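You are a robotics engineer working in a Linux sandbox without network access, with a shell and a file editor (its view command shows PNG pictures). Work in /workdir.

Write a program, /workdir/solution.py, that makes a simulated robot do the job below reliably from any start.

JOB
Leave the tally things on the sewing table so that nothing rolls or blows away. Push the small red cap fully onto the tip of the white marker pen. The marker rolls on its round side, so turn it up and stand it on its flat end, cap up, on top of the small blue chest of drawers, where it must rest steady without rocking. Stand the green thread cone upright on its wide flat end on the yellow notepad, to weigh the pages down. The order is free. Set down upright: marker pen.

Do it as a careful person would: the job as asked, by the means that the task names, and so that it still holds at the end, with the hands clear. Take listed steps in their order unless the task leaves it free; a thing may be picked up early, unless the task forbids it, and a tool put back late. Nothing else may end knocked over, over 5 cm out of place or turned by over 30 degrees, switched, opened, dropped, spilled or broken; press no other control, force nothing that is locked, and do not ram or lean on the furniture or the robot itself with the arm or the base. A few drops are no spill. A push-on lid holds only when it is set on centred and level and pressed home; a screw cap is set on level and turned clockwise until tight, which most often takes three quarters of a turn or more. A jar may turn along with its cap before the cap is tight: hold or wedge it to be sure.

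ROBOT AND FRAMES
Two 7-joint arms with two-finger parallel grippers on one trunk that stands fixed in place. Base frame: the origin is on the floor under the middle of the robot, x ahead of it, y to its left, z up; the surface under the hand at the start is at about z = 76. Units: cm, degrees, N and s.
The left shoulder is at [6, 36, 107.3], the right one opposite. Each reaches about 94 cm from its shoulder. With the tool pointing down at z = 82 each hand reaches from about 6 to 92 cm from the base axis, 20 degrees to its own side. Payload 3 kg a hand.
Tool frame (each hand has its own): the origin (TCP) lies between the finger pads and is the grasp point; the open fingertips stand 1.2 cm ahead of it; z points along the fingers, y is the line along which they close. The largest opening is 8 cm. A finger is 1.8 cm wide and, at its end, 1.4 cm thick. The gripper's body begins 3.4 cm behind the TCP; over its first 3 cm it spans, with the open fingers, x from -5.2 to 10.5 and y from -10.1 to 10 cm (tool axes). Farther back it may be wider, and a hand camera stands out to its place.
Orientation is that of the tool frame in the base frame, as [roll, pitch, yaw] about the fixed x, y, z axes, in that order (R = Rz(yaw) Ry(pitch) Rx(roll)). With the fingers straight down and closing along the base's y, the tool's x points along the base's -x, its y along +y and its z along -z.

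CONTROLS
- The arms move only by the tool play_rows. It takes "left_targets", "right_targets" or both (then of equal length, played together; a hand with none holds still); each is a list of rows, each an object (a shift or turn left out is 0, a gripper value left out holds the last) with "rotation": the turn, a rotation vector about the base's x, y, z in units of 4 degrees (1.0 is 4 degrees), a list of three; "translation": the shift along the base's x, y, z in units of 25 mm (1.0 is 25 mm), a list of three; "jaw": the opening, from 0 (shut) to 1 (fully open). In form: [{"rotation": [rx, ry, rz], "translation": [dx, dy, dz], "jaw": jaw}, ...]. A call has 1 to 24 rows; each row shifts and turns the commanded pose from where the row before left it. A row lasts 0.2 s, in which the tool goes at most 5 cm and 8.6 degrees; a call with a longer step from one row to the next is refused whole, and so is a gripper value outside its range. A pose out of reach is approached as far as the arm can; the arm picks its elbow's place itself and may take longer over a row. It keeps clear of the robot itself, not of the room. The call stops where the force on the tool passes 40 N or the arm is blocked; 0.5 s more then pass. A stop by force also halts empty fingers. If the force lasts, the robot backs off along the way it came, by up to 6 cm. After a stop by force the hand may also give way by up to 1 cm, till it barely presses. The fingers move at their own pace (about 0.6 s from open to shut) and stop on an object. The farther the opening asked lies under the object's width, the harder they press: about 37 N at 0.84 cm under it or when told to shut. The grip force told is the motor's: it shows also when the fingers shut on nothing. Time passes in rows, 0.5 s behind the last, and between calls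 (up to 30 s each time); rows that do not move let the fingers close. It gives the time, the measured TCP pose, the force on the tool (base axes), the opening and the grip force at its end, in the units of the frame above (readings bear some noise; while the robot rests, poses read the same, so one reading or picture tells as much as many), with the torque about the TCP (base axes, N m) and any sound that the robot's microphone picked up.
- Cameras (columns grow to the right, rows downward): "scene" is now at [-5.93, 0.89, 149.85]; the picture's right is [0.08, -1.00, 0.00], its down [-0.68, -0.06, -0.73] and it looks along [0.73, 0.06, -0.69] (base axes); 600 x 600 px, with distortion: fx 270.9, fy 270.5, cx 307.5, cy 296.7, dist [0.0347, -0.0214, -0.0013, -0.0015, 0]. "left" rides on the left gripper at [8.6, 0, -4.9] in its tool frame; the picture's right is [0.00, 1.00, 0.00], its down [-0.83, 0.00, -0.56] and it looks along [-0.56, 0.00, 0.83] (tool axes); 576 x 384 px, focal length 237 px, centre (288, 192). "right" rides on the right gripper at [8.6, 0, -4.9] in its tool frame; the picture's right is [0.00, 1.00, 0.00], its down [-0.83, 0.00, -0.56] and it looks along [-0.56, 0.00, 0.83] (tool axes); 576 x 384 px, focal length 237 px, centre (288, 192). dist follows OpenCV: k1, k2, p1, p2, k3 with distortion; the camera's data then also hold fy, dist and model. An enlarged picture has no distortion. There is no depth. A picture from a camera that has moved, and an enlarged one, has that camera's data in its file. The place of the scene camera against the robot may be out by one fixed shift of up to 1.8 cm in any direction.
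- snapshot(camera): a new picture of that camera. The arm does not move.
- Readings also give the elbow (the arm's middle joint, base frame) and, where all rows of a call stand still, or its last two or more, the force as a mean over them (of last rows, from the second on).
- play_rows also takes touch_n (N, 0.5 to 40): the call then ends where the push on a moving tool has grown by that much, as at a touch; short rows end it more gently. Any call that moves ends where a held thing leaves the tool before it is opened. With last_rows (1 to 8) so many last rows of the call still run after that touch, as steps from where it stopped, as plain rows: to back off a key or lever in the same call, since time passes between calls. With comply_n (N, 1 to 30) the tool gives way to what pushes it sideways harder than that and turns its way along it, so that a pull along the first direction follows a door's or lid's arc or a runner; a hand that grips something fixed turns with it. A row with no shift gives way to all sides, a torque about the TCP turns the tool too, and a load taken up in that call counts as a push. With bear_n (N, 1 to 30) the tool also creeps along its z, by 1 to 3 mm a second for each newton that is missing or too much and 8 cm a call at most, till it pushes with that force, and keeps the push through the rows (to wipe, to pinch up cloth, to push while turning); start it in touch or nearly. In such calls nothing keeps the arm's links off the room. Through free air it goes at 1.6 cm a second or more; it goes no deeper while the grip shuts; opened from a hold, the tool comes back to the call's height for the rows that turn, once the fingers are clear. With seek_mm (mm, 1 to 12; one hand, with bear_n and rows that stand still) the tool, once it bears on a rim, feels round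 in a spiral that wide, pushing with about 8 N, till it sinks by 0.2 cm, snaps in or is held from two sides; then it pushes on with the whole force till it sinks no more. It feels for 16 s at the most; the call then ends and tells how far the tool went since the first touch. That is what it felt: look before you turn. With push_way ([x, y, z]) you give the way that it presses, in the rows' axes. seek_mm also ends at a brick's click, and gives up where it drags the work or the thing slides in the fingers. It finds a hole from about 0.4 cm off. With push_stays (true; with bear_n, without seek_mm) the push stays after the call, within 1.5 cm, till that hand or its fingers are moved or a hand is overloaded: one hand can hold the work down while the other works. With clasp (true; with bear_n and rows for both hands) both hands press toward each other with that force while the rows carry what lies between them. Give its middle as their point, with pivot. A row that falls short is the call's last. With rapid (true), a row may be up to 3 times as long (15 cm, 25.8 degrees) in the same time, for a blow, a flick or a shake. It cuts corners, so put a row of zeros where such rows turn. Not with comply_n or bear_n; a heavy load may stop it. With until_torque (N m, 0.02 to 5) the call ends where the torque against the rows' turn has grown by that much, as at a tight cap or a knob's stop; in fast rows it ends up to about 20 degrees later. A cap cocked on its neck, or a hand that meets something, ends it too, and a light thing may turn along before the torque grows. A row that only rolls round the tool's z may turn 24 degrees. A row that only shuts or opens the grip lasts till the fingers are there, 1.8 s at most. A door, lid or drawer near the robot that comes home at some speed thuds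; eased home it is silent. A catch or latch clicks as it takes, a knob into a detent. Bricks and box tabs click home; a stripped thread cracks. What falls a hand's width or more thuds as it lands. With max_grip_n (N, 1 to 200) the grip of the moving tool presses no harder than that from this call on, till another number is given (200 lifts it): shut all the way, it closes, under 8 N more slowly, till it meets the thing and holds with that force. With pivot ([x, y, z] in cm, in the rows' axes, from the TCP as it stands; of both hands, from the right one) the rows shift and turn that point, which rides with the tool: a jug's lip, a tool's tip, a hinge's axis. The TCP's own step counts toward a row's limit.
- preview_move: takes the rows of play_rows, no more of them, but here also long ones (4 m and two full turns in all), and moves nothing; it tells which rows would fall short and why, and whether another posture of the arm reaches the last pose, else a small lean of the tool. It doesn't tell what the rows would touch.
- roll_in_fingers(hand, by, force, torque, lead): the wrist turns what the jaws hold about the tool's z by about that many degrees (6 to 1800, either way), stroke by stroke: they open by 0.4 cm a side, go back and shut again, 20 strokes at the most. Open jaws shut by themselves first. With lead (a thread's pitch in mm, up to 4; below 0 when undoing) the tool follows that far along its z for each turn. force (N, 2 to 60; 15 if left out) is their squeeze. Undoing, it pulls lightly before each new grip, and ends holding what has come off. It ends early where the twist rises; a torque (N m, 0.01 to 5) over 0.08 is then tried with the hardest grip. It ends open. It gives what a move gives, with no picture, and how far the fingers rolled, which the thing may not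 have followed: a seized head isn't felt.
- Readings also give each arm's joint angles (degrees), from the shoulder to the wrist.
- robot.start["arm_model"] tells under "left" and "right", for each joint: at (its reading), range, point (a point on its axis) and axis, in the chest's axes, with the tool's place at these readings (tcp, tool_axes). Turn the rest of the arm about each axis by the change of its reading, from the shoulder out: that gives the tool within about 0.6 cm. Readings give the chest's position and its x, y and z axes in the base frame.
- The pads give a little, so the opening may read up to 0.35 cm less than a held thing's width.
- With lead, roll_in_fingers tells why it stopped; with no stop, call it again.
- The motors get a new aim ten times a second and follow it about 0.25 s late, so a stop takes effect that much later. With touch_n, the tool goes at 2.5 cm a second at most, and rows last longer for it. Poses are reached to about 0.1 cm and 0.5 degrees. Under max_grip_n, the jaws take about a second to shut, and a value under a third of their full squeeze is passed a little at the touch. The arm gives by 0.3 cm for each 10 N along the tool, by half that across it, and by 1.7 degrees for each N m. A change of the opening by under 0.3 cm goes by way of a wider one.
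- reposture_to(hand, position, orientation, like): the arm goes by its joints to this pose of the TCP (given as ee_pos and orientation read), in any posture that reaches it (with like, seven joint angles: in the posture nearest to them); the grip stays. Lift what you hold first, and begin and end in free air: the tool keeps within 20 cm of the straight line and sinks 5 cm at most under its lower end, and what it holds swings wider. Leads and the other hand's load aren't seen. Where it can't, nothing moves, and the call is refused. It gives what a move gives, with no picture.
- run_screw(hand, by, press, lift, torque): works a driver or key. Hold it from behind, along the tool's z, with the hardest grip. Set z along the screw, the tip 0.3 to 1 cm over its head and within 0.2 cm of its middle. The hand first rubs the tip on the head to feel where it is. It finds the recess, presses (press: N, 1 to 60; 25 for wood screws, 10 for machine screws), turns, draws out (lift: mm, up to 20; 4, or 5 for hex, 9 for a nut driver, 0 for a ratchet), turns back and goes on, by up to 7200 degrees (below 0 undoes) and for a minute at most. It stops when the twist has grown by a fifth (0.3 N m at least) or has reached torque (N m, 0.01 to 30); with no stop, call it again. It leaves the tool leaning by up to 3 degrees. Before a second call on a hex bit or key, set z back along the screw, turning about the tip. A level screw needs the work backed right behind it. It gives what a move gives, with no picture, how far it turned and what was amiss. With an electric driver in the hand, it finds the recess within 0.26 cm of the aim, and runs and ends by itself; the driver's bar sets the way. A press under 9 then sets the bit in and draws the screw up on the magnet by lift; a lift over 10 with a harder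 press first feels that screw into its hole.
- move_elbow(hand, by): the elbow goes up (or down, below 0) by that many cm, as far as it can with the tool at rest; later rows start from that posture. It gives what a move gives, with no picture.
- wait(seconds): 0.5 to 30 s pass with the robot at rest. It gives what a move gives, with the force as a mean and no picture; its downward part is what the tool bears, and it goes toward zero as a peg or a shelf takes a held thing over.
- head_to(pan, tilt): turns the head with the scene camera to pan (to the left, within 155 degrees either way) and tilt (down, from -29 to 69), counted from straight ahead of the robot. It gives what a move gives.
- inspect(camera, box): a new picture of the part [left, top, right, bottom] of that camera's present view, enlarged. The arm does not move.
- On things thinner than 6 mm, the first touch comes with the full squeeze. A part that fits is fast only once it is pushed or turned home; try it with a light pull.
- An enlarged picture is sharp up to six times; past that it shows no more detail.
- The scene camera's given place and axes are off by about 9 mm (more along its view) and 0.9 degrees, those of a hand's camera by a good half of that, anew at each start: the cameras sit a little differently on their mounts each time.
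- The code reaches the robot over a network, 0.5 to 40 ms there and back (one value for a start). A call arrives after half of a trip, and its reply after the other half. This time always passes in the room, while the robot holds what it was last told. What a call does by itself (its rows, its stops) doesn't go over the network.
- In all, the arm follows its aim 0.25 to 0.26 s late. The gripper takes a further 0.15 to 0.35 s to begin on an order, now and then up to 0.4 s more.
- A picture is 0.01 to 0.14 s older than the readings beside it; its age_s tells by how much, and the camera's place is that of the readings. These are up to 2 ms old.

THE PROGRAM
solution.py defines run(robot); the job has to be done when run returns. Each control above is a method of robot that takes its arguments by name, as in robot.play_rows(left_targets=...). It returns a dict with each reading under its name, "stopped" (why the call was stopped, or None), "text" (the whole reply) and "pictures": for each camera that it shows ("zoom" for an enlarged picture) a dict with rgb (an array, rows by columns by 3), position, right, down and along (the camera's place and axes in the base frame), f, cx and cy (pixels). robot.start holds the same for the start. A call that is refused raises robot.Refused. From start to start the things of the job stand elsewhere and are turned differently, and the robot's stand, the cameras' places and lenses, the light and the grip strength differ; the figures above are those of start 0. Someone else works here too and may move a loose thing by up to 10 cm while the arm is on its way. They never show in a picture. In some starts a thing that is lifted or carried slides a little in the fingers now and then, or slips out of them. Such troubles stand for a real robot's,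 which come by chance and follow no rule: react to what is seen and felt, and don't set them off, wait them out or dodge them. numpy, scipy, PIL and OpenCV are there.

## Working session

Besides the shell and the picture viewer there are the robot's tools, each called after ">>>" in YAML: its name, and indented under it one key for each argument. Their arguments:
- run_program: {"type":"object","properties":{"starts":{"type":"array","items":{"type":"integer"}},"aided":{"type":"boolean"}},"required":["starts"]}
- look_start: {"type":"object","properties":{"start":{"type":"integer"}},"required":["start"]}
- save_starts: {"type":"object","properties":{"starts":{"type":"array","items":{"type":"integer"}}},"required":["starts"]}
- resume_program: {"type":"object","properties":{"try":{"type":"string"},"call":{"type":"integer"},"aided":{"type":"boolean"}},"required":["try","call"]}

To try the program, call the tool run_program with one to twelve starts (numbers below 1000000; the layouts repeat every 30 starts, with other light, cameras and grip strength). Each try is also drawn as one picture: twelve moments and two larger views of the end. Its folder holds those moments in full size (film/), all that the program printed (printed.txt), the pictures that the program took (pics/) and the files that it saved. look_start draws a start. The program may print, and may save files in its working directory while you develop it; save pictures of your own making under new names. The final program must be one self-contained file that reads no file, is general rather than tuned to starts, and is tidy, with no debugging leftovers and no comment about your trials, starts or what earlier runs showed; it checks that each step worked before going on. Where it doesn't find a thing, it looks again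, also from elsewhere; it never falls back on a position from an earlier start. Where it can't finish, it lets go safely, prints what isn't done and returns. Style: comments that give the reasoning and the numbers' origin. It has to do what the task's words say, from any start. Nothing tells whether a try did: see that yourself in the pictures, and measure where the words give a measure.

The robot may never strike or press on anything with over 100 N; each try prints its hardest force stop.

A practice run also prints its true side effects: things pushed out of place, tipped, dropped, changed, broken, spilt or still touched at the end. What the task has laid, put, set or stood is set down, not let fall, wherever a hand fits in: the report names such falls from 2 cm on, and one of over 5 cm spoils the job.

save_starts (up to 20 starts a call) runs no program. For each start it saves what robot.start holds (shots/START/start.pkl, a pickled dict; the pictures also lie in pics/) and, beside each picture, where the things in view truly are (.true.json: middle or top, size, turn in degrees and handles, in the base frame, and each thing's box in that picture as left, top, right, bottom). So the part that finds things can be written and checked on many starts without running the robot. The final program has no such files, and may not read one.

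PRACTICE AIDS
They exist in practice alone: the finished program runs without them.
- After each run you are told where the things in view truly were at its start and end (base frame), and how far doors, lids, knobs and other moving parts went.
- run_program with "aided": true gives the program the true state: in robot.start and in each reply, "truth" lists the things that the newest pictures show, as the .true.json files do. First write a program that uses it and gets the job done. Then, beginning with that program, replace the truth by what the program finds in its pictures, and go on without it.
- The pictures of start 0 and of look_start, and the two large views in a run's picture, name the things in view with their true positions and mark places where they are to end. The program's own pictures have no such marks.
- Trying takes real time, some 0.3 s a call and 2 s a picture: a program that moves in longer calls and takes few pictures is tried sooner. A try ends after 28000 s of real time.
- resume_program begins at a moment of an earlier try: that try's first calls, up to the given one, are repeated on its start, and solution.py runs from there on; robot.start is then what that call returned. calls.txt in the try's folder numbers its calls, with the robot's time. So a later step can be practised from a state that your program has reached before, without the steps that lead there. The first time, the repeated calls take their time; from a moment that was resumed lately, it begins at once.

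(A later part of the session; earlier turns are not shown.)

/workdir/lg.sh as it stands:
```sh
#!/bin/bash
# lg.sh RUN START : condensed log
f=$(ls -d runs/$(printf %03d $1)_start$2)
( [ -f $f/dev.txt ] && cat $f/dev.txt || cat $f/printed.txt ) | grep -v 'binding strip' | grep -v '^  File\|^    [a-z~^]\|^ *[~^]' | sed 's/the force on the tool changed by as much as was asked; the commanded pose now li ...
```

>>> run_program:
  starts: [80,82,83,84,85,86,87,88,89,90,91,92]
  aided: true

```text
start 80: the program ran to its end; ended at 314 s after 174 calls; force stops 0; side effects: none; picture: runs/033_start80/film.png
truly, at the start (base frame, cm): marker pen middle [61.9, 35.9, 76.9], turned 124.0 degrees; small parts chest middle [79.1, 14.9, 82.1], turned 84.0 degrees; green thread cone middle [56.1, -12.8, 82.0], turned -30.0 degrees; tally pad middle [92.0, -22.2, 76.4], turned -85.0 degrees; marker cap middle [58.0, 24.8, 78.3], turned 180.0 degrees; red thread cone middle [73.5, 1.0, 89.0], turned 180.0 degrees; handwheel middle [88.3, 24.5, 96.2], turned to 0.0 degrees (shut 0.0, open 360.0); upper parts drawer middle [79.2, 15.6, 83.7], slid to 0.0 (shut 0.0, open 11.0); bobbin winder latch middle [93.3, 21.9, 102.0], turned to -35.0 degrees (shut -35.0, open 10.0); stitch length dial middle [96.5, 30.6, 92.8], turned to -15.0 degrees (shut -105.0, open 105.0); lower parts drawer middle [79.2, 15.6, 77.9], slid to 0.0 (shut 0.0, open 11.0); reverse lever middle [96.3, 31.0, 86.8], turned to -0.0 degrees (shut 0.0, open 25.0)
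truly, at the end (base frame, cm): marker pen middle [79.4, 15.2, 94.3], turned 80.0 degrees; small parts chest middle [79.1, 14.9, 82.1], turned 84.0 degrees; green thread cone middle [91.2, -22.4, 82.8], turned -105.0 degrees; tally pad middle [92.0, -22.2, 76.4], turned -85.0 degrees; marker cap middle [79.2, 15.3, 99.3], turned 55.0 degrees; red thread cone middle [73.5, 1.0, 89.0], turned 180.0 degrees; handwheel middle [88.3, 24.5, 96.2], turned to 0.0 degrees (shut 0.0, open 360.0); bobbin winder latch middle [93.3, 21.9, 102.0], turned to -35.0 degrees (shut -35.0, open 10.0); upper parts drawer middle [79.2, 15.6, 83.7], slid to 0.0 (shut 0.0, open 11.0); stitch length dial middle [96.5, 30.6, 92.8], turned to -15.0 degrees (shut -105.0, open 105.0); lower parts drawer middle [79.2, 15.6, 77.9], slid to 0.0 (shut 0.0, open 11.0); reverse lever middle [96.3, 31.0, 86.8], turned to -0.0 degrees (shut 0.0, open 25.0)
truly, parts that move: handwheel turns from 0 (shut) to 360 (open) degrees: 0 at the start, 0 to 0 on the way, 0 at the end; upper parts drawer slides from 0 (shut) to 110 (open) mm: 0 at the start, 0 to 0 on the way, 0 at the end; bobbin winder latch turns from -35 (shut) to 10 (open) degrees: -35 at the start, -35 to -35 on the way, -35 at the end; stitch length dial turns from -105 (shut) to 105 (open) degrees: -15 at the start, -15 to -15 on the way, -15 at the end; lower parts drawer slides from 0 (shut) to 110 (open) mm: 0 at the start, 0 to 0 on the way, 0 at the end; reverse lever turns from 0 (shut) to 25 (open) degrees: -0 at the start, -0 to -0 on the way, -0 at the end; power switch turns from -40 (shut) to 40 (open) degrees: 40 at the start, 40 to 40 on the way, 40 at the end
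Setback: the marker pen has been moved.
Setback: no hand can take the marker pen where it has to go.
Done.
#62 MOVED marker pen [61.9, 35.9, 76.9] 124.0 -> [63.6, 32.6, 76.9] -42.0 tilt 90 t=86.3
#64 MOVED marker pen [63.8, 32.1, 76.9] -41.0 -> [66.0, 27.8, 76.9] -179.0 tilt 90 t=87.9

start 82: the program ran to its end; ended at 203 s after 138 calls; force stops 0; side effects: none; picture: runs/033_start82/film.png
truly, at the start (base frame, cm): marker pen middle [61.9, 30.9, 76.9], turned 124.0 degrees; small parts chest middle [71.1, 12.9, 82.1], turned 165.0 degrees; green thread cone middle [57.4, -26.6, 82.0], turned 175.0 degrees; tally pad middle [96.3, -30.5, 76.4], turned 89.0 degrees; marker cap middle [58.0, 19.8, 78.3], turned 180.0 degrees; red thread cone middle [73.5, -4.0, 89.0], turned 180.0 degrees; upper parts drawer middle [70.4, 13.1, 83.7], slid to 0.0 (shut 0.0, open 11.0); lower parts drawer middle [70.4, 13.1, 77.9], slid to 0.0 (shut 0.0, open 11.0); handwheel middle [88.3, 19.5, 96.2], turned to 0.0 degrees (shut 0.0, open 360.0)
truly, at the end (base frame, cm): marker pen middle [71.2, 13.3, 94.3], turned -125.0 degrees; small parts chest middle [71.1, 12.9, 82.1], turned 165.0 degrees; green thread cone middle [90.4, -30.7, 82.8], turned 103.0 degrees; tally pad middle [96.3, -30.5, 76.4], turned 89.0 degrees; marker cap middle [71.1, 13.1, 99.3], turned 156.0 degrees; red thread cone middle [73.5, -4.0, 89.0], turned 180.0 degrees; upper parts drawer middle [70.4, 13.1, 83.7], slid to 0.0 (shut 0.0, open 11.0); lower parts drawer middle [70.4, 13.1, 77.9], slid to 0.0 (shut 0.0, open 11.0); handwheel middle [88.3, 19.5, 96.2], turned to 0.0 degrees (shut 0.0, open 360.0)
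truly, parts that move: upper parts drawer slides from 0 (shut) to 110 (open) mm: 0 at the start, 0 to 0 on the way, 0 at the end; lower parts drawer slides from 0 (shut) to 110 (open) mm: 0 at the start, 0 to 0 on the way, 0 at the end; handwheel turns from 0 (shut) to 360 (open) degrees: 0 at the start, 0 to 0 on the way, 0 at the end; reverse lever turns from 0 (shut) to 25 (open) degrees: -0 at the start, -0 to -0 on the way, -0 at the end; stitch length dial turns from -105 (shut) to 105 (open) degrees: -15 at the start, -15 to -15 on the way, -15 at the end; bobbin winder latch turns from -35 (shut) to 10 (open) degrees: -35 at the start, -35 to -35 on the way, -35 at the end
Done.
#62 MOVED marker pen [61.9, 30.9, 76.9] 124.0 -> [61.5, 32.1, 76.9] 88.0 tilt 90 t=81.9

start 83: the program ran to its end; ended at 202 s after 126 calls; force stops 0; side effects: none; picture: runs/033_start83/film.png
truly, at the start (base frame, cm): marker pen middle [66.8, 25.9, 76.9], turned 124.0 degrees; small parts chest middle [82.0, 7.5, 82.1], turned -53.0 degrees; green thread cone middle [64.0, -31.4, 82.0], turned 23.0 degrees; tally pad middle [85.9, -34.0, 76.4], turned 87.0 degrees; marker cap middle [63.0, 14.8, 78.3], turned -180.0 degrees; red thread cone middle [78.5, -9.0, 89.0], turned -180.0 degrees; handwheel middle [93.3, 14.5, 96.2], turned to 0.0 degrees (shut 0.0, open 360.0)
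truly, at the end (base frame, cm): marker pen middle [82.1, 7.2, 94.3], turned -84.0 degrees; small parts chest middle [82.0, 7.5, 82.1], turned -53.0 degrees; green thread cone middle [87.3, -34.2, 82.8], turned -22.0 degrees; tally pad middle [85.9, -34.0, 76.4], turned 87.0 degrees; marker cap middle [82.3, 7.1, 99.3], turned -126.0 degrees; red thread cone middle [78.5, -9.0, 89.0], turned -180.0 degrees; handwheel middle [93.3, 14.5, 96.2], turned to 0.0 degrees (shut 0.0, open 360.0)
truly, parts that move: handwheel turns from 0 (shut) to 360 (open) degrees: 0 at the start, 0 to 0 on the way, 0 at the end; lower parts drawer slides from 0 (shut) to 110 (open) mm: 0 at the start, 0 to 0 on the way, 0 at the end; reverse lever turns from 0 (shut) to 25 (open) degrees: -0 at the start, -0 to -0 on the way, -0 at the end; stitch length dial turns from -105 (shut) to 105 (open) degrees: -15 at the start, -15 to -15 on the way, -15 at the end; power switch turns from -40 (shut) to 40 (open) degrees: 40 at the start, 40 to 40 on the way, 40 at the end; bobbin winder latch turns from -35 (shut) to 10 (open) degrees: -35 at the start, -35 to -35 on the way, -35 at the end; needle lamp switch turns from -40 (shut) to 40 (open) degrees: -40 at the start, -40 to -40 on the way, -40 at the end; speed dial turns from -90 (shut) to 90 (open) degrees: 0 at the start, 0 to 0 on the way, 0 at the end
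Done.

start 84: the program ran to its end; ended at 196 s after 128 calls; force stops 0; side effects: none; picture: runs/033_start84/film.png
truly, at the start (base frame, cm): marker pen middle [61.9, 30.9, 76.9], turned 124.0 degrees; small parts chest middle [81.3, 24.4, 82.1], turned 153.0 degrees; green thread cone middle [57.0, -34.8, 82.0], turned -105.0 degrees; tally pad middle [77.0, -24.8, 76.4], turned -16.0 degrees; marker cap middle [58.0, 19.8, 78.3], turned 180.0 degrees; upper parts drawer middle [80.7, 24.7, 83.7], slid to 0.0 (shut 0.0, open 11.0); handwheel middle [88.3, 19.5, 96.2], turned to 0.0 degrees (shut 0.0, open 360.0); red thread cone middle [73.5, -4.0, 89.0], turned 180.0 degrees; lower parts drawer middle [80.7, 24.7, 77.9], slid to 0.0 (shut 0.0, open 11.0); stitch length dial middle [96.5, 25.6, 92.8], turned to -15.0 degrees (shut -105.0, open 105.0); reverse lever middle [96.3, 26.0, 86.8], turned to -0.0 degrees (shut 0.0, open 25.0)
truly, at the end (base frame, cm): marker pen middle [81.0, 24.5, 94.3], turned 121.0 degrees; small parts chest middle [81.3, 24.4, 82.1], turned 153.0 degrees; green thread cone middle [76.7, -26.0, 82.8], turned -135.0 degrees; tally pad middle [77.0, -24.8, 76.4], turned -16.0 degrees; marker cap middle [80.9, 24.5, 99.3], turned 110.0 degrees; handwheel middle [88.3, 19.5, 96.2], turned to 0.0 degrees (shut 0.0, open 360.0); upper parts drawer middle [80.7, 24.7, 83.7], slid to 0.0 (shut 0.0, open 11.0); red thread cone middle [73.5, -4.0, 89.0], turned 180.0 degrees; lower parts drawer middle [80.7, 24.7, 77.9], slid to 0.0 (shut 0.0, open 11.0); stitch length dial middle [96.5, 25.6, 92.8], turned to -15.0 degrees (shut -105.0, open 105.0); reverse lever middle [96.3, 26.0, 86.8], turned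 to -0.0 degrees (shut 0.0, open 25.0)
truly, parts that move: upper parts drawer slides from 0 (shut) to 110 (open) mm: 0 at the start, 0 to 0 on the way, 0 at the end; handwheel turns from 0 (shut) to 360 (open) degrees: 0 at the start, 0 to 0 on the way, 0 at the end; lower parts drawer slides from 0 (shut) to 110 (open) mm: 0 at the start, 0 to 0 on the way, 0 at the end; stitch length dial turns from -105 (shut) to 105 (open) degrees: -15 at the start, -15 to -15 on the way, -15 at the end; reverse lever turns from 0 (shut) to 25 (open) degrees: -0 at the start, -0 to -0 on the way, -0 at the end; power switch turns from -40 (shut) to 40 (open) degrees: 40 at the start, 40 to 40 on the way, 40 at the end; bobbin winder latch turns from -35 (shut) to 10 (open) degrees: -35 at the start, -35 to -35 on the way, -35 at the end
Done.

start 85: the program ran to its end; ended at 206 s after 129 calls; force stops 0; side effects: none; picture: runs/033_start85/film.png
truly, at the start (base frame, cm): marker pen middle [66.9, 30.9, 76.9], turned 124.0 degrees; small parts chest middle [85.1, 29.2, 82.1], turned -170.0 degrees; green thread cone middle [62.2, -28.8, 82.0], turned -103.0 degrees; tally pad middle [83.0, -26.0, 76.4], turned -90.0 degrees; marker cap middle [63.0, 19.8, 78.3], turned 180.0 degrees; red thread cone middle [78.5, -4.0, 89.0], turned 180.0 degrees; upper parts drawer middle [84.4, 29.0, 83.7], slid to 0.0 (shut 0.0, open 11.0)
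truly, at the end (base frame, cm): marker pen middle [85.9, 29.2, 94.3], turned -180.0 degrees; small parts chest middle [85.1, 29.2, 82.1], turned -170.0 degrees; green thread cone middle [82.2, -26.3, 82.8], turned -146.0 degrees; tally pad middle [83.0, -26.0, 76.4], turned -90.0 degrees; red thread cone middle [78.5, -4.0, 89.0], turned 180.0 degrees; marker cap middle [85.7, 29.1, 99.3], turned 111.0 degrees; upper parts drawer middle [84.4, 29.0, 83.7], slid to 0.0 (shut 0.0, open 11.0)
truly, parts that move: upper parts drawer slides from 0 (shut) to 110 (open) mm: 0 at the start, 0 to 0 on the way, 0 at the end; lower parts drawer slides from 0 (shut) to 110 (open) mm: 0 at the start, 0 to 0 on the way, 0 at the end; handwheel turns from 0 (shut) to 360 (open) degrees: 0 at the start, 0 to 0 on the way, 0 at the end; reverse lever turns from 0 (shut) to 25 (open) degrees: -0 at the start, -0 to -0 on the way, -0 at the end; stitch length dial turns from -105 (shut) to 105 (open) degrees: -15 at the start, -15 to -15 on the way, -15 at the end; power switch turns from -40 (shut) to 40 (open) degrees: 40 at the start, 40 to 40 on the way, 40 at the end
Done.
#3 MOVED green thread cone [62.2, -28.8, 82.0] -103.0 -> [63.5, -25.1, 82.0] -102.0 tilt 0 t=10.8

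start 86: the program ran to its end; ended at 222 s after 141 calls; force stops 0; side effects: none; picture: runs/033_start86/film.png
truly, at the start (base frame, cm): marker pen middle [66.9, 35.9, 76.9], turned 124.0 degrees; small parts chest middle [83.5, 15.7, 82.1], turned 98.0 degrees; green thread cone middle [61.6, -9.2, 82.0], turned 38.0 degrees; tally pad middle [82.2, -23.4, 76.4], turned -174.0 degrees; marker cap middle [63.0, 24.8, 78.3], turned 180.0 degrees; upper parts drawer middle [83.4, 16.4, 83.7], slid to 0.0 (shut 0.0, open 11.0); red thread cone middle [78.5, 1.0, 89.0], turned 180.0 degrees; handwheel middle [93.3, 24.5, 96.2], turned to 0.0 degrees (shut 0.0, open 360.0); lower parts drawer middle [83.4, 16.4, 77.9], slid to 0.0 (shut 0.0, open 11.0)
truly, at the end (base frame, cm): marker pen middle [83.6, 15.8, 94.3], turned 133.0 degrees; small parts chest middle [83.5, 15.7, 82.1], turned 98.0 degrees; green thread cone middle [81.7, -22.3, 82.8], turned 8.0 degrees; tally pad middle [82.2, -23.4, 76.4], turned -174.0 degrees; marker cap middle [83.7, 15.7, 99.3], turned -126.0 degrees; upper parts drawer middle [83.4, 16.4, 83.7], slid to 0.0 (shut 0.0, open 11.0); red thread cone middle [78.5, 1.0, 89.0], turned 180.0 degrees; handwheel middle [93.3, 24.5, 96.2], turned to 0.0 degrees (shut 0.0, open 360.0); lower parts drawer middle [83.4, 16.4, 77.9], slid to 0.0 (shut 0.0, open 11.0)
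truly, parts that move: upper parts drawer slides from 0 (shut) to 110 (open) mm: 0 at the start, 0 to 0 on the way, 0 at the end; handwheel turns from 0 (shut) to 360 (open) degrees: 0 at the start, 0 to 0 on the way, 0 at the end; lower parts drawer slides from 0 (shut) to 110 (open) mm: 0 at the start, 0 to 0 on the way, 0 at the end; reverse lever turns from 0 (shut) to 25 (open) degrees: -0 at the start, -0 to -0 on the way, -0 at the end; bobbin winder latch turns from -35 (shut) to 10 (open) degrees: -35 at the start, -35 to -35 on the way, -35 at the end; stitch length dial turns from -105 (shut) to 105 (open) degrees: -15 at the start, -15 to -15 on the way, -15 at the end; power switch turns from -40 (shut) to 40 (open) degrees: 40 at the start, 40 to 40 on the way, 40 at the end; bobbin winder spindle turns from 0 (shut) to 360 (open) degrees: 0 at the start, 0 to 0 on the way, 0 at the end
Setback: the marker pen has been moved.
Done.
#54 MOVED marker pen [66.9, 35.9, 76.9] 124.0 -> [70.7, 37.1, 76.9] -72.0 tilt 90 t=79.0
#56 MOVED marker pen [70.9, 37.1, 76.9] -73.0 -> [74.5, 38.1, 76.9] -75.0 tilt 90 t=80.5

start 87: the program ran to its end; ended at 362 s after 216 calls; force stops 0; side effects: none; picture: runs/033_start87/film.png
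truly, at the start (base frame, cm): marker pen middle [61.9, 30.9, 76.9], turned 124.0 degrees; small parts chest middle [78.4, 25.6, 82.1], turned -90.0 degrees; green thread cone middle [62.3, -14.0, 82.0], turned -26.0 degrees; tally pad middle [79.9, -20.4, 76.4], turned 3.0 degrees; red thread cone middle [73.5, -4.0, 89.0], turned 180.0 degrees; handwheel middle [88.3, 19.5, 96.2], turned to 0.0 degrees (shut 0.0, open 360.0); upper parts drawer middle [78.4, 24.8, 83.7], slid to 0.0 (shut 0.0, open 11.0); marker cap middle [58.0, 19.8, 78.3], turned 180.0 degrees; bobbin winder latch middle [93.3, 16.9, 102.0], turned to -35.0 degrees (shut -35.0, open 10.0); lower parts drawer middle [78.4, 24.8, 77.9], slid to 0.0 (shut 0.0, open 11.0); bobbin winder spindle middle [96.5, 17.4, 101.4], turned to 0.0 degrees (shut 0.0, open 360.0); stitch length dial middle [96.5, 25.6, 92.8], turned to -15.0 degrees (shut -105.0, open 105.0); reverse lever middle [96.3, 26.0, 86.8], turned to -0.0 degrees (shut 0.0, open 25.0)
truly, at the end (base frame, cm): marker pen middle [78.5, 25.6, 94.3], turned -108.0 degrees; small parts chest middle [78.4, 25.6, 82.1], turned -90.0 degrees; green thread cone middle [79.6, -21.7, 82.8], turned -74.0 degrees; tally pad middle [79.9, -20.4, 76.4], turned 3.0 degrees; marker cap middle [78.6, 25.5, 99.3], turned -142.0 degrees; red thread cone middle [73.5, -4.0, 89.0], turned 180.0 degrees; handwheel middle [88.3, 19.5, 96.2], turned to 0.0 degrees (shut 0.0, open 360.0); speed dial middle [93.9, 23.5, 103.7], turned to 0.0 degrees (shut -90.0, open 90.0); upper parts drawer middle [78.4, 24.8, 83.7], slid to 0.0 (shut 0.0, open 11.0); bobbin winder latch middle [93.3, 16.9, 102.0], turned to -35.0 degrees (shut -35.0, open 10.0); bobbin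 winder spindle middle [96.5, 17.4, 101.4], turned to 0.0 degrees (shut 0.0, open 360.0); lower parts drawer middle [78.4, 24.8, 77.9], slid to 0.0 (shut 0.0, open 11.0); stitch length dial middle [96.5, 25.6, 92.8], turned to -15.0 degrees (shut -105.0, open 105.0); reverse lever middle [96.3, 26.0, 86.8], turned to -0.0 degrees (shut 0.0, open 25.0)
truly, parts that move: handwheel turns from 0 (shut) to 360 (open) degrees: 0 at the start, 0 to 0 on the way, 0 at the end; upper parts drawer slides from 0 (shut) to 110 (open) mm: 0 at the start, 0 to 0 on the way, 0 at the end; bobbin winder latch turns from -35 (shut) to 10 (open) degrees: -35 at the start, -35 to -35 on the way, -35 at the end; lower parts drawer slides from 0 (shut) to 110 (open) mm: 0 at the start, 0 to 0 on the way, 0 at the end; bobbin winder spindle turns from 0 (shut) to 360 (open) degrees: 0 at the start, 0 to 0 on the way, 0 at the end; stitch length dial turns from -105 (shut) to 105 (open) degrees: -15 at the start, -15 to -15 on the way, -15 at the end; reverse lever turns from 0 (shut) to 25 (open) degrees: -0 at the start, -0 to -0 on the way, -0 at the end; power switch turns from -40 (shut) to 40 (open) degrees: 40 at the start, 40 to 40 on the way, 40 at the end
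Setback: the cap slid to the fingertips.
Setback: the cap would not go home on the pen.
Done.
#6 MOVED green thread cone [62.3, -14.0, 82.0] -26.0 -> [57.6, -22.5, 82.0] -29.0 tilt 0 t=15.0
#126 MOVED marker pen [57.9, 33.8, 82.2] -123.0 -> [58.9, 33.6, 82.1] -124.0 tilt 0 t=212.6

start 88: the program ran to its end; ended at 740 s after 490 calls; force stops 0; side effects: none; picture: runs/033_start88/film.png
truly, at the start (base frame, cm): marker pen middle [61.9, 30.9, 76.9], turned 124.0 degrees; small parts chest middle [77.3, 14.7, 82.1], turned -88.0 degrees; green thread cone middle [55.8, -32.6, 82.0], turned -38.0 degrees; tally pad middle [73.4, -26.1, 76.4], turned -176.0 degrees; red thread cone middle [73.5, -4.0, 89.0], turned 180.0 degrees; marker cap middle [58.0, 19.8, 78.3], turned 180.0 degrees; upper parts drawer middle [77.3, 13.9, 83.7], slid to 0.0 (shut 0.0, open 11.0); handwheel middle [88.3, 19.5, 96.2], turned to 0.0 degrees (shut 0.0, open 360.0); lower parts drawer middle [77.3, 13.9, 77.9], slid to 0.0 (shut 0.0, open 11.0)
truly, at the end (base frame, cm): marker pen middle [77.1, 14.5, 94.3], turned 176.0 degrees; small parts chest middle [77.3, 14.7, 82.1], turned -88.0 degrees; green thread cone middle [73.7, -25.1, 82.8], turned -104.0 degrees; tally pad middle [73.4, -26.1, 76.4], turned -176.0 degrees; red thread cone middle [73.5, -4.0, 89.0], turned 180.0 degrees; marker cap middle [77.0, 14.5, 99.3], turned 113.0 degrees; upper parts drawer middle [77.3, 13.9, 83.7], slid to 0.0 (shut 0.0, open 11.0); handwheel middle [88.3, 19.5, 96.2], turned to 0.0 degrees (shut 0.0, open 360.0)
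truly, parts that move: upper parts drawer slides from 0 (shut) to 110 (open) mm: 0 at the start, 0 to 0 on the way, 0 at the end; handwheel turns from 0 (shut) to 360 (open) degrees: 0 at the start, 0 to 0 on the way, 0 at the end; lower parts drawer slides from 0 (shut) to 110 (open) mm: 0 at the start, 0 to 0 on the way, 0 at the end; stitch length dial turns from -105 (shut) to 105 (open) degrees: -15 at the start, -15 to -15 on the way, -15 at the end; reverse lever turns from 0 (shut) to 25 (open) degrees: -0 at the start, -0 to -0 on the way, -0 at the end; bobbin winder latch turns from -35 (shut) to 10 (open) degrees: -35 at the start, -35 to -35 on the way, -35 at the end; bobbin winder spindle turns from 0 (shut) to 360 (open) degrees: 0 at the start, 0 to 0 on the way, 0 at the end; power switch turns from -40 (shut) to 40 (open) degrees: 40 at the start, 40 to 40 on the way, 40 at the end
Setback: the green cone slid to the fingertips.
Setback: the green cone was never where the last look had shown it.
Setback: the marker pen is no longer in the fingers.
Done.
#23 SLIP green cone by [-2.49 -0.2   2.42] z [63.2, -29.4, 82.9] tilt 2 open 4.17 F 0.1 t=32.2
#27 MOVED green thread cone [62.4, -29.5, 82.8] -56.0 -> [61.4, -29.6, 82.6] -58.0 tilt 15 t=37.7
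#383 MOVED green thread cone [72.9, -24.4, 83.2] -103.0 -> [73.7, -25.1, 82.8] -104.0 tilt 0 t=551.2
#403 SLIP marker pen by [ 0.84 -0.04  6.65] z [62.6, 30.9, 76.9] tilt 90 open 0.01 F 33.4 t=591.2

start 89: the program ran to its end; ended at 285 s after 184 calls; force stops 0; side effects: none; picture: runs/033_start89/film.png
truly, at the start (base frame, cm): marker pen middle [61.8, 25.9, 76.9], turned 124.0 degrees; small parts chest middle [80.5, 18.0, 82.1], turned -85.0 degrees; green thread cone middle [57.0, -36.2, 82.0], turned 30.0 degrees; tally pad middle [89.4, -31.9, 76.4], turned -6.0 degrees; red thread cone middle [73.5, -9.0, 89.0], turned -180.0 degrees; marker cap middle [58.0, 14.8, 78.3], turned -180.0 degrees; handwheel middle [88.3, 14.5, 96.2], turned to 0.0 degrees (shut 0.0, open 360.0); upper parts drawer middle [80.6, 17.3, 83.7], slid to 0.0 (shut 0.0, open 11.0); speed dial middle [93.9, 18.6, 103.7], turned to 0.0 degrees (shut -90.0, open 90.0); bobbin winder latch middle [93.3, 11.9, 102.0], turned to -35.0 degrees (shut -35.0, open 10.0); lower parts drawer middle [80.6, 17.3, 77.9], slid to 0.0 (shut 0.0, open 11.0); bobbin winder spindle middle [96.5, 12.4, 101.4], turned to 0.0 degrees (shut 0.0, open 360.0); stitch length dial middle [96.5, 20.7, 92.8], turned to -15.0 degrees (shut -105.0, open 105.0)
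truly, at the end (base frame, cm): marker pen middle [80.8, 18.1, 94.3], turned -73.0 degrees; small parts chest middle [80.5, 18.0, 82.1], turned -85.0 degrees; green thread cone middle [89.3, -33.2, 82.8], turned -14.0 degrees; tally pad middle [89.4, -31.9, 76.4], turned -6.0 degrees; marker cap middle [80.9, 18.0, 99.3], turned -129.0 degrees; red thread cone middle [73.5, -9.0, 89.0], turned -180.0 degrees; handwheel middle [88.3, 14.5, 96.2], turned to 0.0 degrees (shut 0.0, open 360.0); speed dial middle [93.9, 18.6, 103.7], turned to 0.0 degrees (shut -90.0, open 90.0); upper parts drawer middle [80.6, 17.3, 83.7], slid to 0.0 (shut 0.0, open 11.0); bobbin winder latch middle [93.3, 11.9, 102.0], turned to -35.0 degrees (shut -35.0, open 10.0); bobbin winder spindle middle [96.5, 12.4, 101.4], turned to 0.0 degrees (shut 0.0, open 360.0)
truly, parts that move: handwheel turns from 0 (shut) to 360 (open) degrees: 0 at the start, 0 to 0 on the way, 0 at the end; upper parts drawer slides from 0 (shut) to 110 (open) mm: 0 at the start, 0 to 0 on the way, 0 at the end; speed dial turns from -90 (shut) to 90 (open) degrees: 0 at the start, 0 to 0 on the way, 0 at the end; bobbin winder latch turns from -35 (shut) to 10 (open) degrees: -35 at the start, -35 to -35 on the way, -35 at the end; lower parts drawer slides from 0 (shut) to 110 (open) mm: 0 at the start, 0 to 0 on the way, 0 at the end; bobbin winder spindle turns from 0 (shut) to 360 (open) degrees: 0 at the start, 0 to 0 on the way, 0 at the end; stitch length dial turns from -105 (shut) to 105 (open) degrees: -15 at the start, -15 to -15 on the way, -15 at the end; reverse lever turns from 0 (shut) to 25 (open) degrees: -0 at the start, -0 to -0 on the way, -0 at the end
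Setback: the green cone slid to the fingertips.
Setback: the green cone does not show in the fingers as it should.
Done.
#13 SLIP green cone by [-1.82 -0.16  0.75] z [56.7, -36.6, 82.0] tilt 0 open 5.16 F 0.1 t=23.8
#40 SLIP green cone by [-3.37  0.66  2.12] z [67.0, -35.6, 82.2] tilt 4 open 5.04 F 0.1 t=56.0
#45 SLIP green cone by [-0.18 -0.49  0.02] z [66.6, -35.6, 82.0] tilt 0 open 0.01 F 25.7 t=62.0

start 90: the program ran to its end; ended at 239 s after 146 calls; force stops 0; side effects: none; picture: runs/033_start90/film.png
truly, at the start (base frame, cm): marker pen middle [61.9, 25.9, 76.9], turned 124.0 degrees; small parts chest middle [79.3, 28.1, 82.1], turned -99.0 degrees; green thread cone middle [54.9, -26.2, 82.0], turned -90.0 degrees; tally pad middle [77.0, -28.2, 76.4], turned 179.0 degrees; red thread cone middle [73.5, -9.0, 89.0], turned 180.0 degrees; upper parts drawer middle [79.2, 27.3, 83.7], slid to 0.0 (shut 0.0, open 11.0); marker cap middle [58.0, 14.8, 78.3], turned 180.0 degrees; lower parts drawer middle [79.2, 27.3, 77.9], slid to 0.0 (shut 0.0, open 11.0); handwheel middle [88.3, 14.5, 96.2], turned to 0.0 degrees (shut 0.0, open 360.0); stitch length dial middle [96.5, 20.6, 92.8], turned to -15.0 degrees (shut -105.0, open 105.0); reverse lever middle [96.3, 21.0, 86.8], turned to -0.0 degrees (shut 0.0, open 25.0)
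truly, at the end (base frame, cm): marker pen middle [79.6, 28.0, 94.3], turned 103.0 degrees; small parts chest middle [79.3, 28.1, 82.1], turned -99.0 degrees; green thread cone middle [76.9, -27.4, 82.8], turned -150.0 degrees; tally pad middle [77.0, -28.2, 76.4], turned 179.0 degrees; marker cap middle [79.4, 28.1, 99.3], turned 82.0 degrees; red thread cone middle [73.5, -9.0, 89.0], turned 180.0 degrees; upper parts drawer middle [79.2, 27.3, 83.7], slid to 0.0 (shut 0.0, open 11.0); spare presser foot middle [75.8, 26.6, 78.1], turned -99.0 degrees; handwheel middle [88.3, 14.5, 96.2], turned to 0.0 degrees (shut 0.0, open 360.0); lower parts drawer middle [79.2, 27.3, 77.9], slid to 0.0 (shut 0.0, open 11.0); bobbin winder latch middle [93.3, 11.9, 102.0], turned to -35.0 degrees (shut -35.0, open 10.0); stitch length dial middle [96.5, 20.6, 92.8], turned to -15.0 degrees (shut -105.0, open 105.0); bobbin winder spindle middle [96.5, 12.4, 101.4], turned to 0.0 degrees (shut 0.0, open 360.0)
truly, parts that move: upper parts drawer slides from 0 (shut) to 110 (open) mm: 0 at the start, 0 to 0 on the way, 0 at the end; lower parts drawer slides from 0 (shut) to 110 (open) mm: 0 at the start, 0 to 0 on the way, 0 at the end; handwheel turns from 0 (shut) to 360 (open) degrees: 0 at the start, 0 to 0 on the way, 0 at the end; stitch length dial turns from -105 (shut) to 105 (open) degrees: -15 at the start, -15 to -15 on the way, -15 at the end; reverse lever turns from 0 (shut) to 25 (open) degrees: -0 at the start, -0 to -0 on the way, -0 at the end; bobbin winder latch turns from -35 (shut) to 10 (open) degrees: -35 at the start, -35 to -35 on the way, -35 at the end; bobbin winder spindle turns from 0 (shut) to 360 (open) degrees: 0 at the start, 0 to 0 on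 the way, 0 at the end; power switch turns from -40 (shut) to 40 (open) degrees: 40 at the start, 40 to 40 on the way, 40 at the end
Setback: the cap slid to the fingertips.
Done.
#37 SLIP green cone by [-0.3  -0.02  0.29] z [76.9, -27.3, 84.6] tilt 1 open 5.16 F 33.3 t=45.8

start 91: the program ran to its end; ended at 204 s after 130 calls; force stops 0; side effects: none; picture: runs/033_start91/film.png
truly, at the start (base frame, cm): marker pen middle [61.9, 30.9, 76.9], turned 124.0 degrees; small parts chest middle [78.5, 12.6, 82.1], turned 126.0 degrees; green thread cone middle [55.0, -27.3, 82.0], turned -87.0 degrees; tally pad middle [81.7, -22.1, 76.4], turned -177.0 degrees; handwheel middle [88.3, 19.5, 96.2], turned to 0.0 degrees (shut 0.0, open 360.0); speed dial middle [93.9, 23.5, 103.7], turned to 0.0 degrees (shut -90.0, open 90.0); bobbin winder latch middle [93.3, 16.9, 102.0], turned to -35.0 degrees (shut -35.0, open 10.0); red thread cone middle [73.5, -4.0, 89.0], turned 180.0 degrees; upper parts drawer middle [78.1, 13.2, 83.7], slid to 0.0 (shut 0.0, open 11.0); bobbin winder spindle middle [96.5, 17.4, 101.4], turned to 0.0 degrees (shut 0.0, open 360.0); marker cap middle [58.0, 19.8, 78.3], turned 180.0 degrees; stitch length dial middle [96.5, 25.6, 92.8], turned to -15.0 degrees (shut -105.0, open 105.0); lower parts drawer middle [78.1, 13.2, 77.9], slid to 0.0 (shut 0.0, open 11.0); reverse lever middle [96.3, 26.0, 86.8], turned to -0.0 degrees (shut 0.0, open 25.0)
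truly, at the end (base frame, cm): marker pen middle [78.1, 13.0, 94.3], turned -95.0 degrees; small parts chest middle [78.5, 12.6, 82.1], turned 126.0 degrees; green thread cone middle [81.0, -21.2, 82.8], turned -148.0 degrees; tally pad middle [81.7, -22.1, 76.4], turned -177.0 degrees; marker cap middle [78.2, 12.9, 99.3], turned -129.0 degrees; handwheel middle [88.3, 19.5, 96.2], turned to 0.0 degrees (shut 0.0, open 360.0); speed dial middle [93.9, 23.5, 103.7], turned to 0.0 degrees (shut -90.0, open 90.0); bobbin winder latch middle [93.3, 16.9, 102.0], turned to -35.0 degrees (shut -35.0, open 10.0); red thread cone middle [73.5, -4.0, 89.0], turned 180.0 degrees; bobbin winder spindle middle [96.5, 17.4, 101.4], turned to 0.0 degrees (shut 0.0, open 360.0); upper parts drawer middle [78.1, 13.2, 83.7], slid to 0.0 (shut 0.0, open 11.0); stitch length dial middle [96.5, 25.6, 92.8], turned to -15.0 degrees (shut -105.0, open 105.0); lower parts drawer middle [78.1, 13.2, 77.9], slid to 0.0 (shut 0.0, open 11.0); reverse lever middle [96.3, 26.0, 86.8], turned to -0.0 degrees (shut 0.0, open 25.0)
truly, parts that move: handwheel turns from 0 (shut) to 360 (open) degrees: 0 at the start, 0 to 0 on the way, 0 at the end; speed dial turns from -90 (shut) to 90 (open) degrees: 0 at the start, 0 to 0 on the way, 0 at the end; bobbin winder latch turns from -35 (shut) to 10 (open) degrees: -35 at the start, -35 to -35 on the way, -35 at the end; upper parts drawer slides from 0 (shut) to 110 (open) mm: 0 at the start, 0 to 0 on the way, 0 at the end; bobbin winder spindle turns from 0 (shut) to 360 (open) degrees: 0 at the start, 0 to 0 on the way, 0 at the end; stitch length dial turns from -105 (shut) to 105 (open) degrees: -15 at the start, -15 to -15 on the way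, -15 at the end; lower parts drawer slides from 0 (shut) to 110 (open) mm: 0 at the start, 0 to 0 on the way, 0 at the end; reverse lever turns from 0 (shut) to 25 (open) degrees: -0 at the start, -0 to -0 on the way, -0 at the end
Done.

start 92: the program ran to its end; ended at 207 s after 132 calls; force stops 0; side effects: none; picture: runs/033_start92/film.png
truly, at the start (base frame, cm): marker pen middle [66.9, 25.9, 76.9], turned 124.0 degrees; small parts chest middle [83.1, 5.2, 82.1], turned -179.0 degrees; green thread cone middle [62.7, -40.8, 82.0], turned -163.0 degrees; tally pad middle [94.3, -33.2, 76.4], turned -175.0 degrees; marker cap middle [63.0, 14.8, 78.3], turned 180.0 degrees; upper parts drawer middle [82.4, 5.2, 83.7], slid to 0.0 (shut 0.0, open 11.0); red thread cone middle [78.5, -9.0, 89.0], turned 180.0 degrees; handwheel middle [93.3, 14.5, 96.2], turned to 0.0 degrees (shut 0.0, open 360.0); lower parts drawer middle [82.4, 5.2, 77.9], slid to 0.0 (shut 0.0, open 11.0)
truly, at the end (base frame, cm): marker pen middle [81.0, 5.1, 94.3], turned -86.0 degrees; small parts chest middle [83.1, 5.2, 82.1], turned -179.0 degrees; green thread cone middle [94.3, -31.9, 82.8], turned 138.0 degrees; tally pad middle [94.3, -33.2, 76.4], turned -175.0 degrees; marker cap middle [81.2, 5.0, 99.3], turned -141.0 degrees; upper parts drawer middle [82.4, 5.2, 83.7], slid to 0.0 (shut 0.0, open 11.0); red thread cone middle [78.5, -9.0, 89.0], turned 180.0 degrees; handwheel middle [93.3, 14.5, 96.2], turned to 0.0 degrees (shut 0.0, open 360.0); lower parts drawer middle [82.4, 5.2, 77.9], slid to 0.0 (shut 0.0, open 11.0)
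truly, parts that move: upper parts drawer slides from 0 (shut) to 110 (open) mm: 0 at the start, 0 to 0 on the way, 0 at the end; handwheel turns from 0 (shut) to 360 (open) degrees: 0 at the start, 0 to 0 on the way, 0 at the end; lower parts drawer slides from 0 (shut) to 110 (open) mm: 0 at the start, 0 to 0 on the way, 0 at the end; reverse lever turns from 0 (shut) to 25 (open) degrees: -0 at the start, -0 to -0 on the way, -0 at the end; stitch length dial turns from -105 (shut) to 105 (open) degrees: -15 at the start, -15 to -15 on the way, -15 at the end; bobbin winder latch turns from -35 (shut) to 10 (open) degrees: -35 at the start, -35 to -35 on the way, -35 at the end; bobbin winder spindle turns from 0 (shut) to 360 (open) degrees: 0 at the start, 0 to 0 on the way, 0 at the end; needle lamp switch turns from -40 (shut) to 40 (open) degrees: -40 at the start, -40 to -40 on the way, -40 at the end
Done.
```

```bash
cd /workdir; ./lg.sh 33 87 175 | grep -v ' look \| plan ' | sed -n '24,75p'; echo; ./lg.sh 33 90 175 | grep -v ' look \| plan ' | grep -B7 -A3 'Setback'
```

```text
 #71 travel 0.5s left #0 [58.54 33.92 85.69 90. 0.23 71.34] q [-30 35 14 117 60 76 31] t=98.9
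 #72 check_hold 0.3s marker pen along 7.21 off [ 0.23 -0.01 0.66] ang 71.1 0.1 clipy -0.21 open 1.61 [-0.03 -0.05 0.07] tilt 0.1/0 at [58.5, 33.3, 84.4]
 #75 STOP stopped in row 15 (left hand): TOUCH []
 #80 focus 0.5s marker pen True [-0.02 -0.17] tilt 0.0/0 at [58.5, 33.5, 82.1]
#80 set_down 3.7s 
 #81 travel 0.2s left #0 [ 58.02 19.9 91. -45. 0.] q [ -8 14 26 128 -9 39 -21] t=123.7
 #83 focus 1.8s cap True [-0.02 -0.03 0.05] tilt 0.0/0 at [58.0, 19.8, 78.3]
 #84 travel 0.1s left #0 [ 57.04 16.55 91. -105. 0. 30. ] q [ 4 19 26 121 -44 60 -47] t=136.4
 #86 focus 0.8s cap True [-0.05 0.01 0.05] tilt 0.0/0 at [58.0, 19.8, 78.3]
 #87 travel 0.0s left #0 [ 57.04 16.59 84.56 -105. 0. 30. ] q [ 3 27 25 120 -51 56 -40] t=143.7
 #88 focus 0.7s cap True [0.02 0.02 0.05] tilt 0.0/0 at [58.0, 19.8, 78.3]
 #90 focus 1.0s cap True [0.03 0.09 0.05] tilt 0.0/0 at [58.0, 19.8, 78.3]
#92 take 25.0s 
#94 check_hold 0.8s cap along 4.84 off [-0.57 0. -0.26] ang 24.4 -0.4 clipy 0.36 open 1.64 [-0.04 0.01 -0.04] tilt 5.4/5 at [58.0, 19.6, 78.4]
 #96 STOP stopped in row 2 (left hand): TOUCH []
#100 give_up_load 1.3s 
>> Setback: the cap slid to the fingertips.
#100 recover 0.0s 
 #101 travel 0.1s left #0 [ 58.02 20.01 91. -45. 0.] q [ -8 14 25 128 -9 40 -21] t=171.7
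 #103 focus 0.8s cap True [-0.03 -0.02 0.05] tilt 0.0/0 at [58.1, 19.8, 78.3]
 #104 travel 0.0s left #0 [ 58.05 19.95 85.5 -45. 0.] q [ -6 21 22 128 -15 33 -17] t=179.4
 #105 focus 0.9s cap True [-0.07 -0.01 0.05] tilt 0.0/0 at [58.1, 19.8, 78.3]
 #107 focus 1.0s cap True [-0.13 0.03 0.05] tilt 0.0/0 at [58.1, 19.8, 78.3]
#109 take 13.2s 
#111 check_hold 0.8s cap along 2.49 off [-0.03 -0. -0. ] ang 0.1 0.2 clipy -0.67 open 1.72 [-0.08 0.01 0.04] tilt 0.1/0 at [58.1, 19.9, 80.8]
#117 travel 0.1s left #0 [ 58.46 33.35 94.04 -30. 0.2 0.08] q [-16 7 19 131 -4 42 -24] t=196.5
#118 check_hold 0.7s cap along 2.52 off [-0.06 0.01 -0. ] ang 0.1 0.1 clipy -0.69 open 1.72 [-0.03 0.07 0.02] tilt 0.1/0 at [58.5, 33.1, 93.8]
#119 travel 0.0s left #0 [ 58.43 33.35 92.77 -30. 0.11 0.09] q [-16 8 19 132 -4 40 -24] t=198.4
#121 check_hold 0.7s cap along 2.54 off [-0.08 0.01 -0. ] ang 0.1 0.1 clipy -0.69 open 1.72 [-0.02 0.04 -0.04] tilt 0.1/0 at [58.6, 33.1, 92.7]
#121 focus 0.3s marker pen True [-0.01 -0.06] tilt 0.0/0 at [58.5, 33.5, 82.1]
 #123 STOP stopped in row 15 (left hand): TOUCH []
 #125 STOP stopped in row 22 (left hand): TOUCH []
 #126 MOVED marker pen [57.9, 33.8, 82.2] -123.0 -> [58.9, 33.6, 82.1] -124.0 tilt 0 t=212.6
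#126 slip_on 0.0s False pen [58.9, 33.6, 82.1] 0 cap [58.6, 33.4, 92.7]
#127 travel 0.0s left #0 [ 58.42 33.48 94.09 -30. 0.14 0.09] q [-15 7 18 131 -3 43 -25] t=213.4
#128 check_hold 0.8s cap along 2.56 off [-0.1 -0.03] ang 0.0 -0.1 clipy -0.72 open 1.72 [-0.02 -0.05 -0.01] tilt 0.3/0 at [58.6, 33.4, 93.9]
#129 travel 0.0s left #0 [ 58.42 33.52 92.81 -30. -0.14 0.02] q [-15 8 18 132 -4 41 -24] t=215.3
#131 check_hold 0.7s cap along 2.92 off [-0.4 -0.02 -0.02] ang 2.8 0.2 clipy -0.68 open 1.72 [ 0.3 -0.19 -0.43] tilt 2.5/0 at [58.5, 33.3, 92.7]
#131 focus 0.4s marker pen True [-0.06 -0.04] tilt 0.0/0 at [58.9, 33.6, 82.1]
 #133 STOP stopped in row 17 (left hand): TOUCH []
 #135 STOP stopped in row 18 (left hand): TOUCH []
#137 slip_on 0.0s False pen [58.9, 33.6, 82.1] 0 cap [58.6, 33.5, 92.5]
#138 travel 0.0s left #0 [ 58.51 33.78 94.47 -30. 0.16 2.84] q [-14 8 17 129 -5 46 -24] t=231.2
#139 check_hold 1.3s cap along 2.89 off [-0.38 -0. -0.02] ang 2.7 -0.2 clipy -0.69 open 1.72 [ 0.28 -0.14 -0.36] tilt 0.5/3 at [58.6, 33.6, 94.1]
#140 travel 0.0s left #0 [ 58.52 33.76 93.14 -30. -0.23 2.72] q [-14 9 17 129 -5 45 -24] t=233.6
#142 check_hold 1.1s cap along 2.89 off [-0.37 -0.02 -0.02] ang 2.6 0.2 clipy -0.67 open 1.72 [ 0.18 -0.18 -0.41] tilt 0.5/3 at [58.7, 33.6, 93.0]
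#142 focus 0.5s marker pen True [-0.07 -0.05] tilt 0.0/0 at [58.9, 33.6, 82.1]
 #144 STOP stopped in row 16 (left hand): TOUCH []
 #146 STOP stopped in row 18 (left hand): TOUCH []
#148 slip_on 0.1s False pen [58.7, 33.7, 82.1] 0 cap [58.7, 33.5, 92.7]
>> Setback: the cap would not go home on the pen.
 #149 check_hold 1.2s cap along 2.85 off [-0.34 -0.02 -0.02] ang 2.6 0.3 clipy -0.68 open 1.72 [ 0.19 -0.15 -0.36] tilt 0.2/2 at [58.7, 33.5, 92.7]

 #79 travel 0.0s left #0 [ 57.07 11.63 84.56 -105. 0. 30. ] q [-10 38 47 113 -62 69 -33] t=122.1
 #80 focus 0.8s cap True [0.08 0.35 0.05] tilt 0.0/0 at [58.0, 14.8, 78.3]
 #82 focus 0.8s cap True [0.1 0.39 0.05] tilt 0.0/0 at [58.0, 14.8, 78.3]
#84 take 14.0s 
#86 check_hold 0.7s cap along 4.31 off [-0.25 -0.01 -0.12] ang 25.8 -0.0 clipy 0.21 open 1.61 [0.08 0.41 0.17] tilt 4.0/5 at [57.8, 14.8, 78.8]
 #88 STOP stopped in row 5 (left hand): TOUCH []
#92 give_up_load 1.3s 
>> Setback: the cap slid to the fingertips.
#92 recover 0.0s 
 #93 travel 0.1s left #0 [ 58.28 13.28 91. -75. 0. 15. ] q [-20 31 51 112 -39 65 -24] t=150.2
 #95 focus 1.1s cap True [-0.05 -0.01 0.05] tilt 0.0/0 at [57.9, 14.8, 78.3]
```

```bash
cd /workdir; ./lg.sh 33 88 165 | sed -n '12,75p'
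```

```text
#16 check_hold 0.7s green cone along 9.30 off [-0.04 0.04 -0.04] ang 44.7 0.2 clipy 0.53 open 5.2 [ 0. 0.15 -0.12] tilt 0.5/0 at [55.8, -32.6, 85.7]
 #23 SLIP green cone by [-2.49 -0.2 2.42] z [63.2, -29.4, 82.9] tilt 2 open 4.17 F 0.1 t=32.2
 #24 check_hold 0.7s green cone along 12.81 off [-0.14 -0.05 -0.14] ang 44.3 0.5 clipy 0.55 open 4.17 [ 0.05 0.13 -0.13] tilt 0.8/2 at [63.2, -29.4, 82.9]
 #27 MOVED green thread cone [62.4, -29.5, 82.8] -56.0 -> [61.4, -29.6, 82.6] -58.0 tilt 15 t=37.7
 #28 look 0.6s right chest [ 0.14 -0.03] | notep [-0.16 1.28] | cap [ 0.05 -0.07 0.05] | marke [ 0.01 -0.09]L
 #28 give_up_load 0.6s 
>> Setback: the green cone slid to the fingertips.
#28 recover 0.0s 
 #29 travel 0.2s right #0 [ 62.51 -28.71 103. -25. 0. 15. ] q [ 3 13 2 105 7 75 27] t=41.5
 #30 look 0.5s right chest [ 0.14 -0.03] | notep [-0.16 1.28] | cap [ 0.05 -0.07 0.05] | marke [ 0.01 -0.09]L
#30 peer 0.7s 
 #32 travel 0.1s right #0 [ 55.83 -27.99 103. 0. 0. 15. ] q [ 4 3 5 118 2 73 8] t=43.5
 #33 look 1.0s right chest [ 0.14 -0.03] | notep [-0.16 1.28] | cap [ 0.05 -0.07 0.05] | marke [ 0.01 -0.09]L
#33 peer 1.2s 
 #34 travel 0.1s left #0 [ 64.1 22.25 103. 0. 0. 15. ] q [ 6 19 8 97 1 79 13] t=46.8
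 #35 look 0.5s left chest [ 0.14 -0.03] | notep [-0.16 1.28] | cap [ 0.05 -0.07 0.05] | marke [ 0.01 -0.09]L
#35 peer 0.6s 
 #36 travel 0.1s right #0 [ 64.1 -23.75 103. 0. 0. 15. ] q [ 6 19 6 98 1 79 11] t=48.8
 #37 look 0.8s right chest [ 0.14 -0.03] | notep [-0.16 1.28] | cap [ 0.05 -0.07 0.05] | marke [ 0.01 -0.09]L
#37 peer 0.9s 
 #38 travel 0.1s left #0 [ 74.49 22.25 103. 0. 0.] q [ 7 29 6 84 -3 67 13] t=51.1
 #39 look 0.5s left chest [ 0.14 -0.03] | notep [-0.16 1.28] | cap [ 0.05 -0.07 0.05] | marke [ 0.01 -0.09]L
#39 peer 0.6s 
 #40 travel 0.1s right #0 [ 76.49 -23.75 103. 0. 0.] q [ 6 32 5 78 -2 70 11] t=53.9
 #41 look 0.3s right chest [ 0.14 -0.03] | notep [-0.16 1.28] | cap [ 0.05 -0.07 0.05] | marke [ 0.01 -0.09]L
#41 peer 0.3s 
 #42 travel 0.1s left #0 [ 59.62 10.96 103. -50. 0.] q [ 9 10 17 112 -4 58 -23] t=56.4
 #43 look 0.8s left chest [ 0.14 -0.03] | notep [-0.16 1.28] | cap [ 0.05 -0.07 0.05] | marke [ 0.01 -0.09]L
#43 peer 0.9s 
 #44 travel 0.0s right #0 [ 82.5 -27.56 103. 25. 0. -15. ] q [ -2 35 10 78 -1 53 -20] t=59.5
 #45 look 0.6s right chest [ 0.14 -0.03] | notep [-0.16 1.28] | cap [ 0.05 -0.07 0.05] | marke [ 0.01 -0.09]L
#45 peer 0.7s 
 #46 travel 0.1s left #0 [ 64.86 23.33 103. -70. 0. 15. ] q [ 4 17 12 102 -16 72 -47] t=62.3
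 #47 look 0.9s left chest [ 0.14 -0.03] | notep [-0.16 1.28] | cap [ 0.05 -0.07 0.05] | marke [ 0.01 -0.09]L
#47 peer 1.0s 
 #48 travel 0.1s right #0 [ 64.17 -23.36 103. -20. 0. 15. ] q [ 6 18 4 99 6 76 28] t=65.5
 #49 look 0.4s right chest [ 0.14 -0.03] | notep [-0.16 1.28] | cap [ 0.05 -0.07 0.05] | marke [ 0.01 -0.09]L
#49 peer 0.5s 
 #50 travel 0.1s left #0 [ 77.06 28.44 103. -45. 0.] q [ -1 32 9 79 -5 70 -37] t=68.1
 #51 look 0.8s left chest [-0.01 -0.02] | notep [-0.16 1.28] | cap [ 0.05 -0.07 0.05] | marke [ 0.01 -0.09]L
#51 peer 0.9s 
 #52 travel 0.1s right #0 [ 77.02 -20.75 103. -20. 0.] q [10 35 2 74 -2 71 33] t=71.2
 #53 look 0.4s right chest [-0.01 -0.02] | notep [-0.16 1.28] | cap [ 0.05 -0.07 0.05] | marke [ 0.01 -0.09]L | green [-0.94 -1.84 -2.96]L
#53 peer 0.5s 
 #53 plan 2.6s right green cone [(51, -12), (63, -25), (51, -18), (51, -18), (51, -25), (63, -18)] 27
 #54 travel 0.1s right #0 [ 58. -34.52 91. 51.41 0. -12. ] q [-12 8 13 138 16 28 -65] t=77.2
 #55 look 0.8s right chest [-0.01 -0.02] | notep [-0.16 1.28] | cap [ 0.05 -0.07 0.05] | marke [ 0.01 -0.09]L | green [ 0.77 0.84 -0.6 ]
 #56 focus 0.3s green cone True [ 0.9 0.74 -0.6 ] tilt 0.0/15 at [61.4, -29.6, 82.6]
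 #56 plan 1.7s right green cone [(60, 0), (75, 0), (90, 0), (105, 0), (45, 0), (120, 0)] 2
 #57 travel 0.0s right #0 [ 62.3 -28.86 92.2 60. 0.] q [ -4 15 12 123 -5 42 -49] t=81.5
 #58 look 0.6s right chest [-0.01 -0.02] | notep [-0.16 1.28] | cap [ 0.05 -0.07 0.05] | marke [ 0.01 -0.09]L | green [ 0.9 0.74 -0.6 ]
 #59 focus 0.4s green cone False n/a
 #60 travel 0.2s right #0 [ 61.26 -29.34 103. 25. 0. 15. ] q [ -1 12 10 107 -6 76 -13] t=85.2
 #61 look 1.0s right chest [-0.01 -0.02] | notep [-0.16 1.28] | cap [ 0.05 -0.07 0.05] | marke [ 0.01 -0.09]L
 #61 peer 1.2s 
 #63 travel 0.1s right #0 [ 55.77 -27.97 103. 0. 0. 15. ] q [ -1 3 10 118 2 73 8] t=87.7
 #64 look 0.8s right chest [-0.01 -0.02] | notep [-0.16 1.28] | cap [ 0.05 -0.07 0.05] | marke [ 0.01 -0.09]L
 #64 peer 0.9s 
 #65 travel 0.1s left #0 [ 64.21 22.73 103. -25. 0. 15. ] q [ 7 19 8 97 -6 79 -9] t=90.8
 #66 look 0.9s left chest [-0.01 -0.02] | notep [-0.16 1.28] | cap [ 0.05 -0.07 0.05] | marke [ 0.01 -0.09]L
 #66 peer 1.0s 
 #67 travel 0.1s right #0 [ 64.1 -23.75 103. 0. 0. 15. ] q [ 2 19 11 97 0 79 12] t=93.1
 #68 look 1.2s right chest [-0.01 -0.02] | notep [-0.16 1.28] | cap [ 0.05 -0.07 0.05] | marke [ 0.01 -0.09]L
 #68 peer 1.2s 
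```

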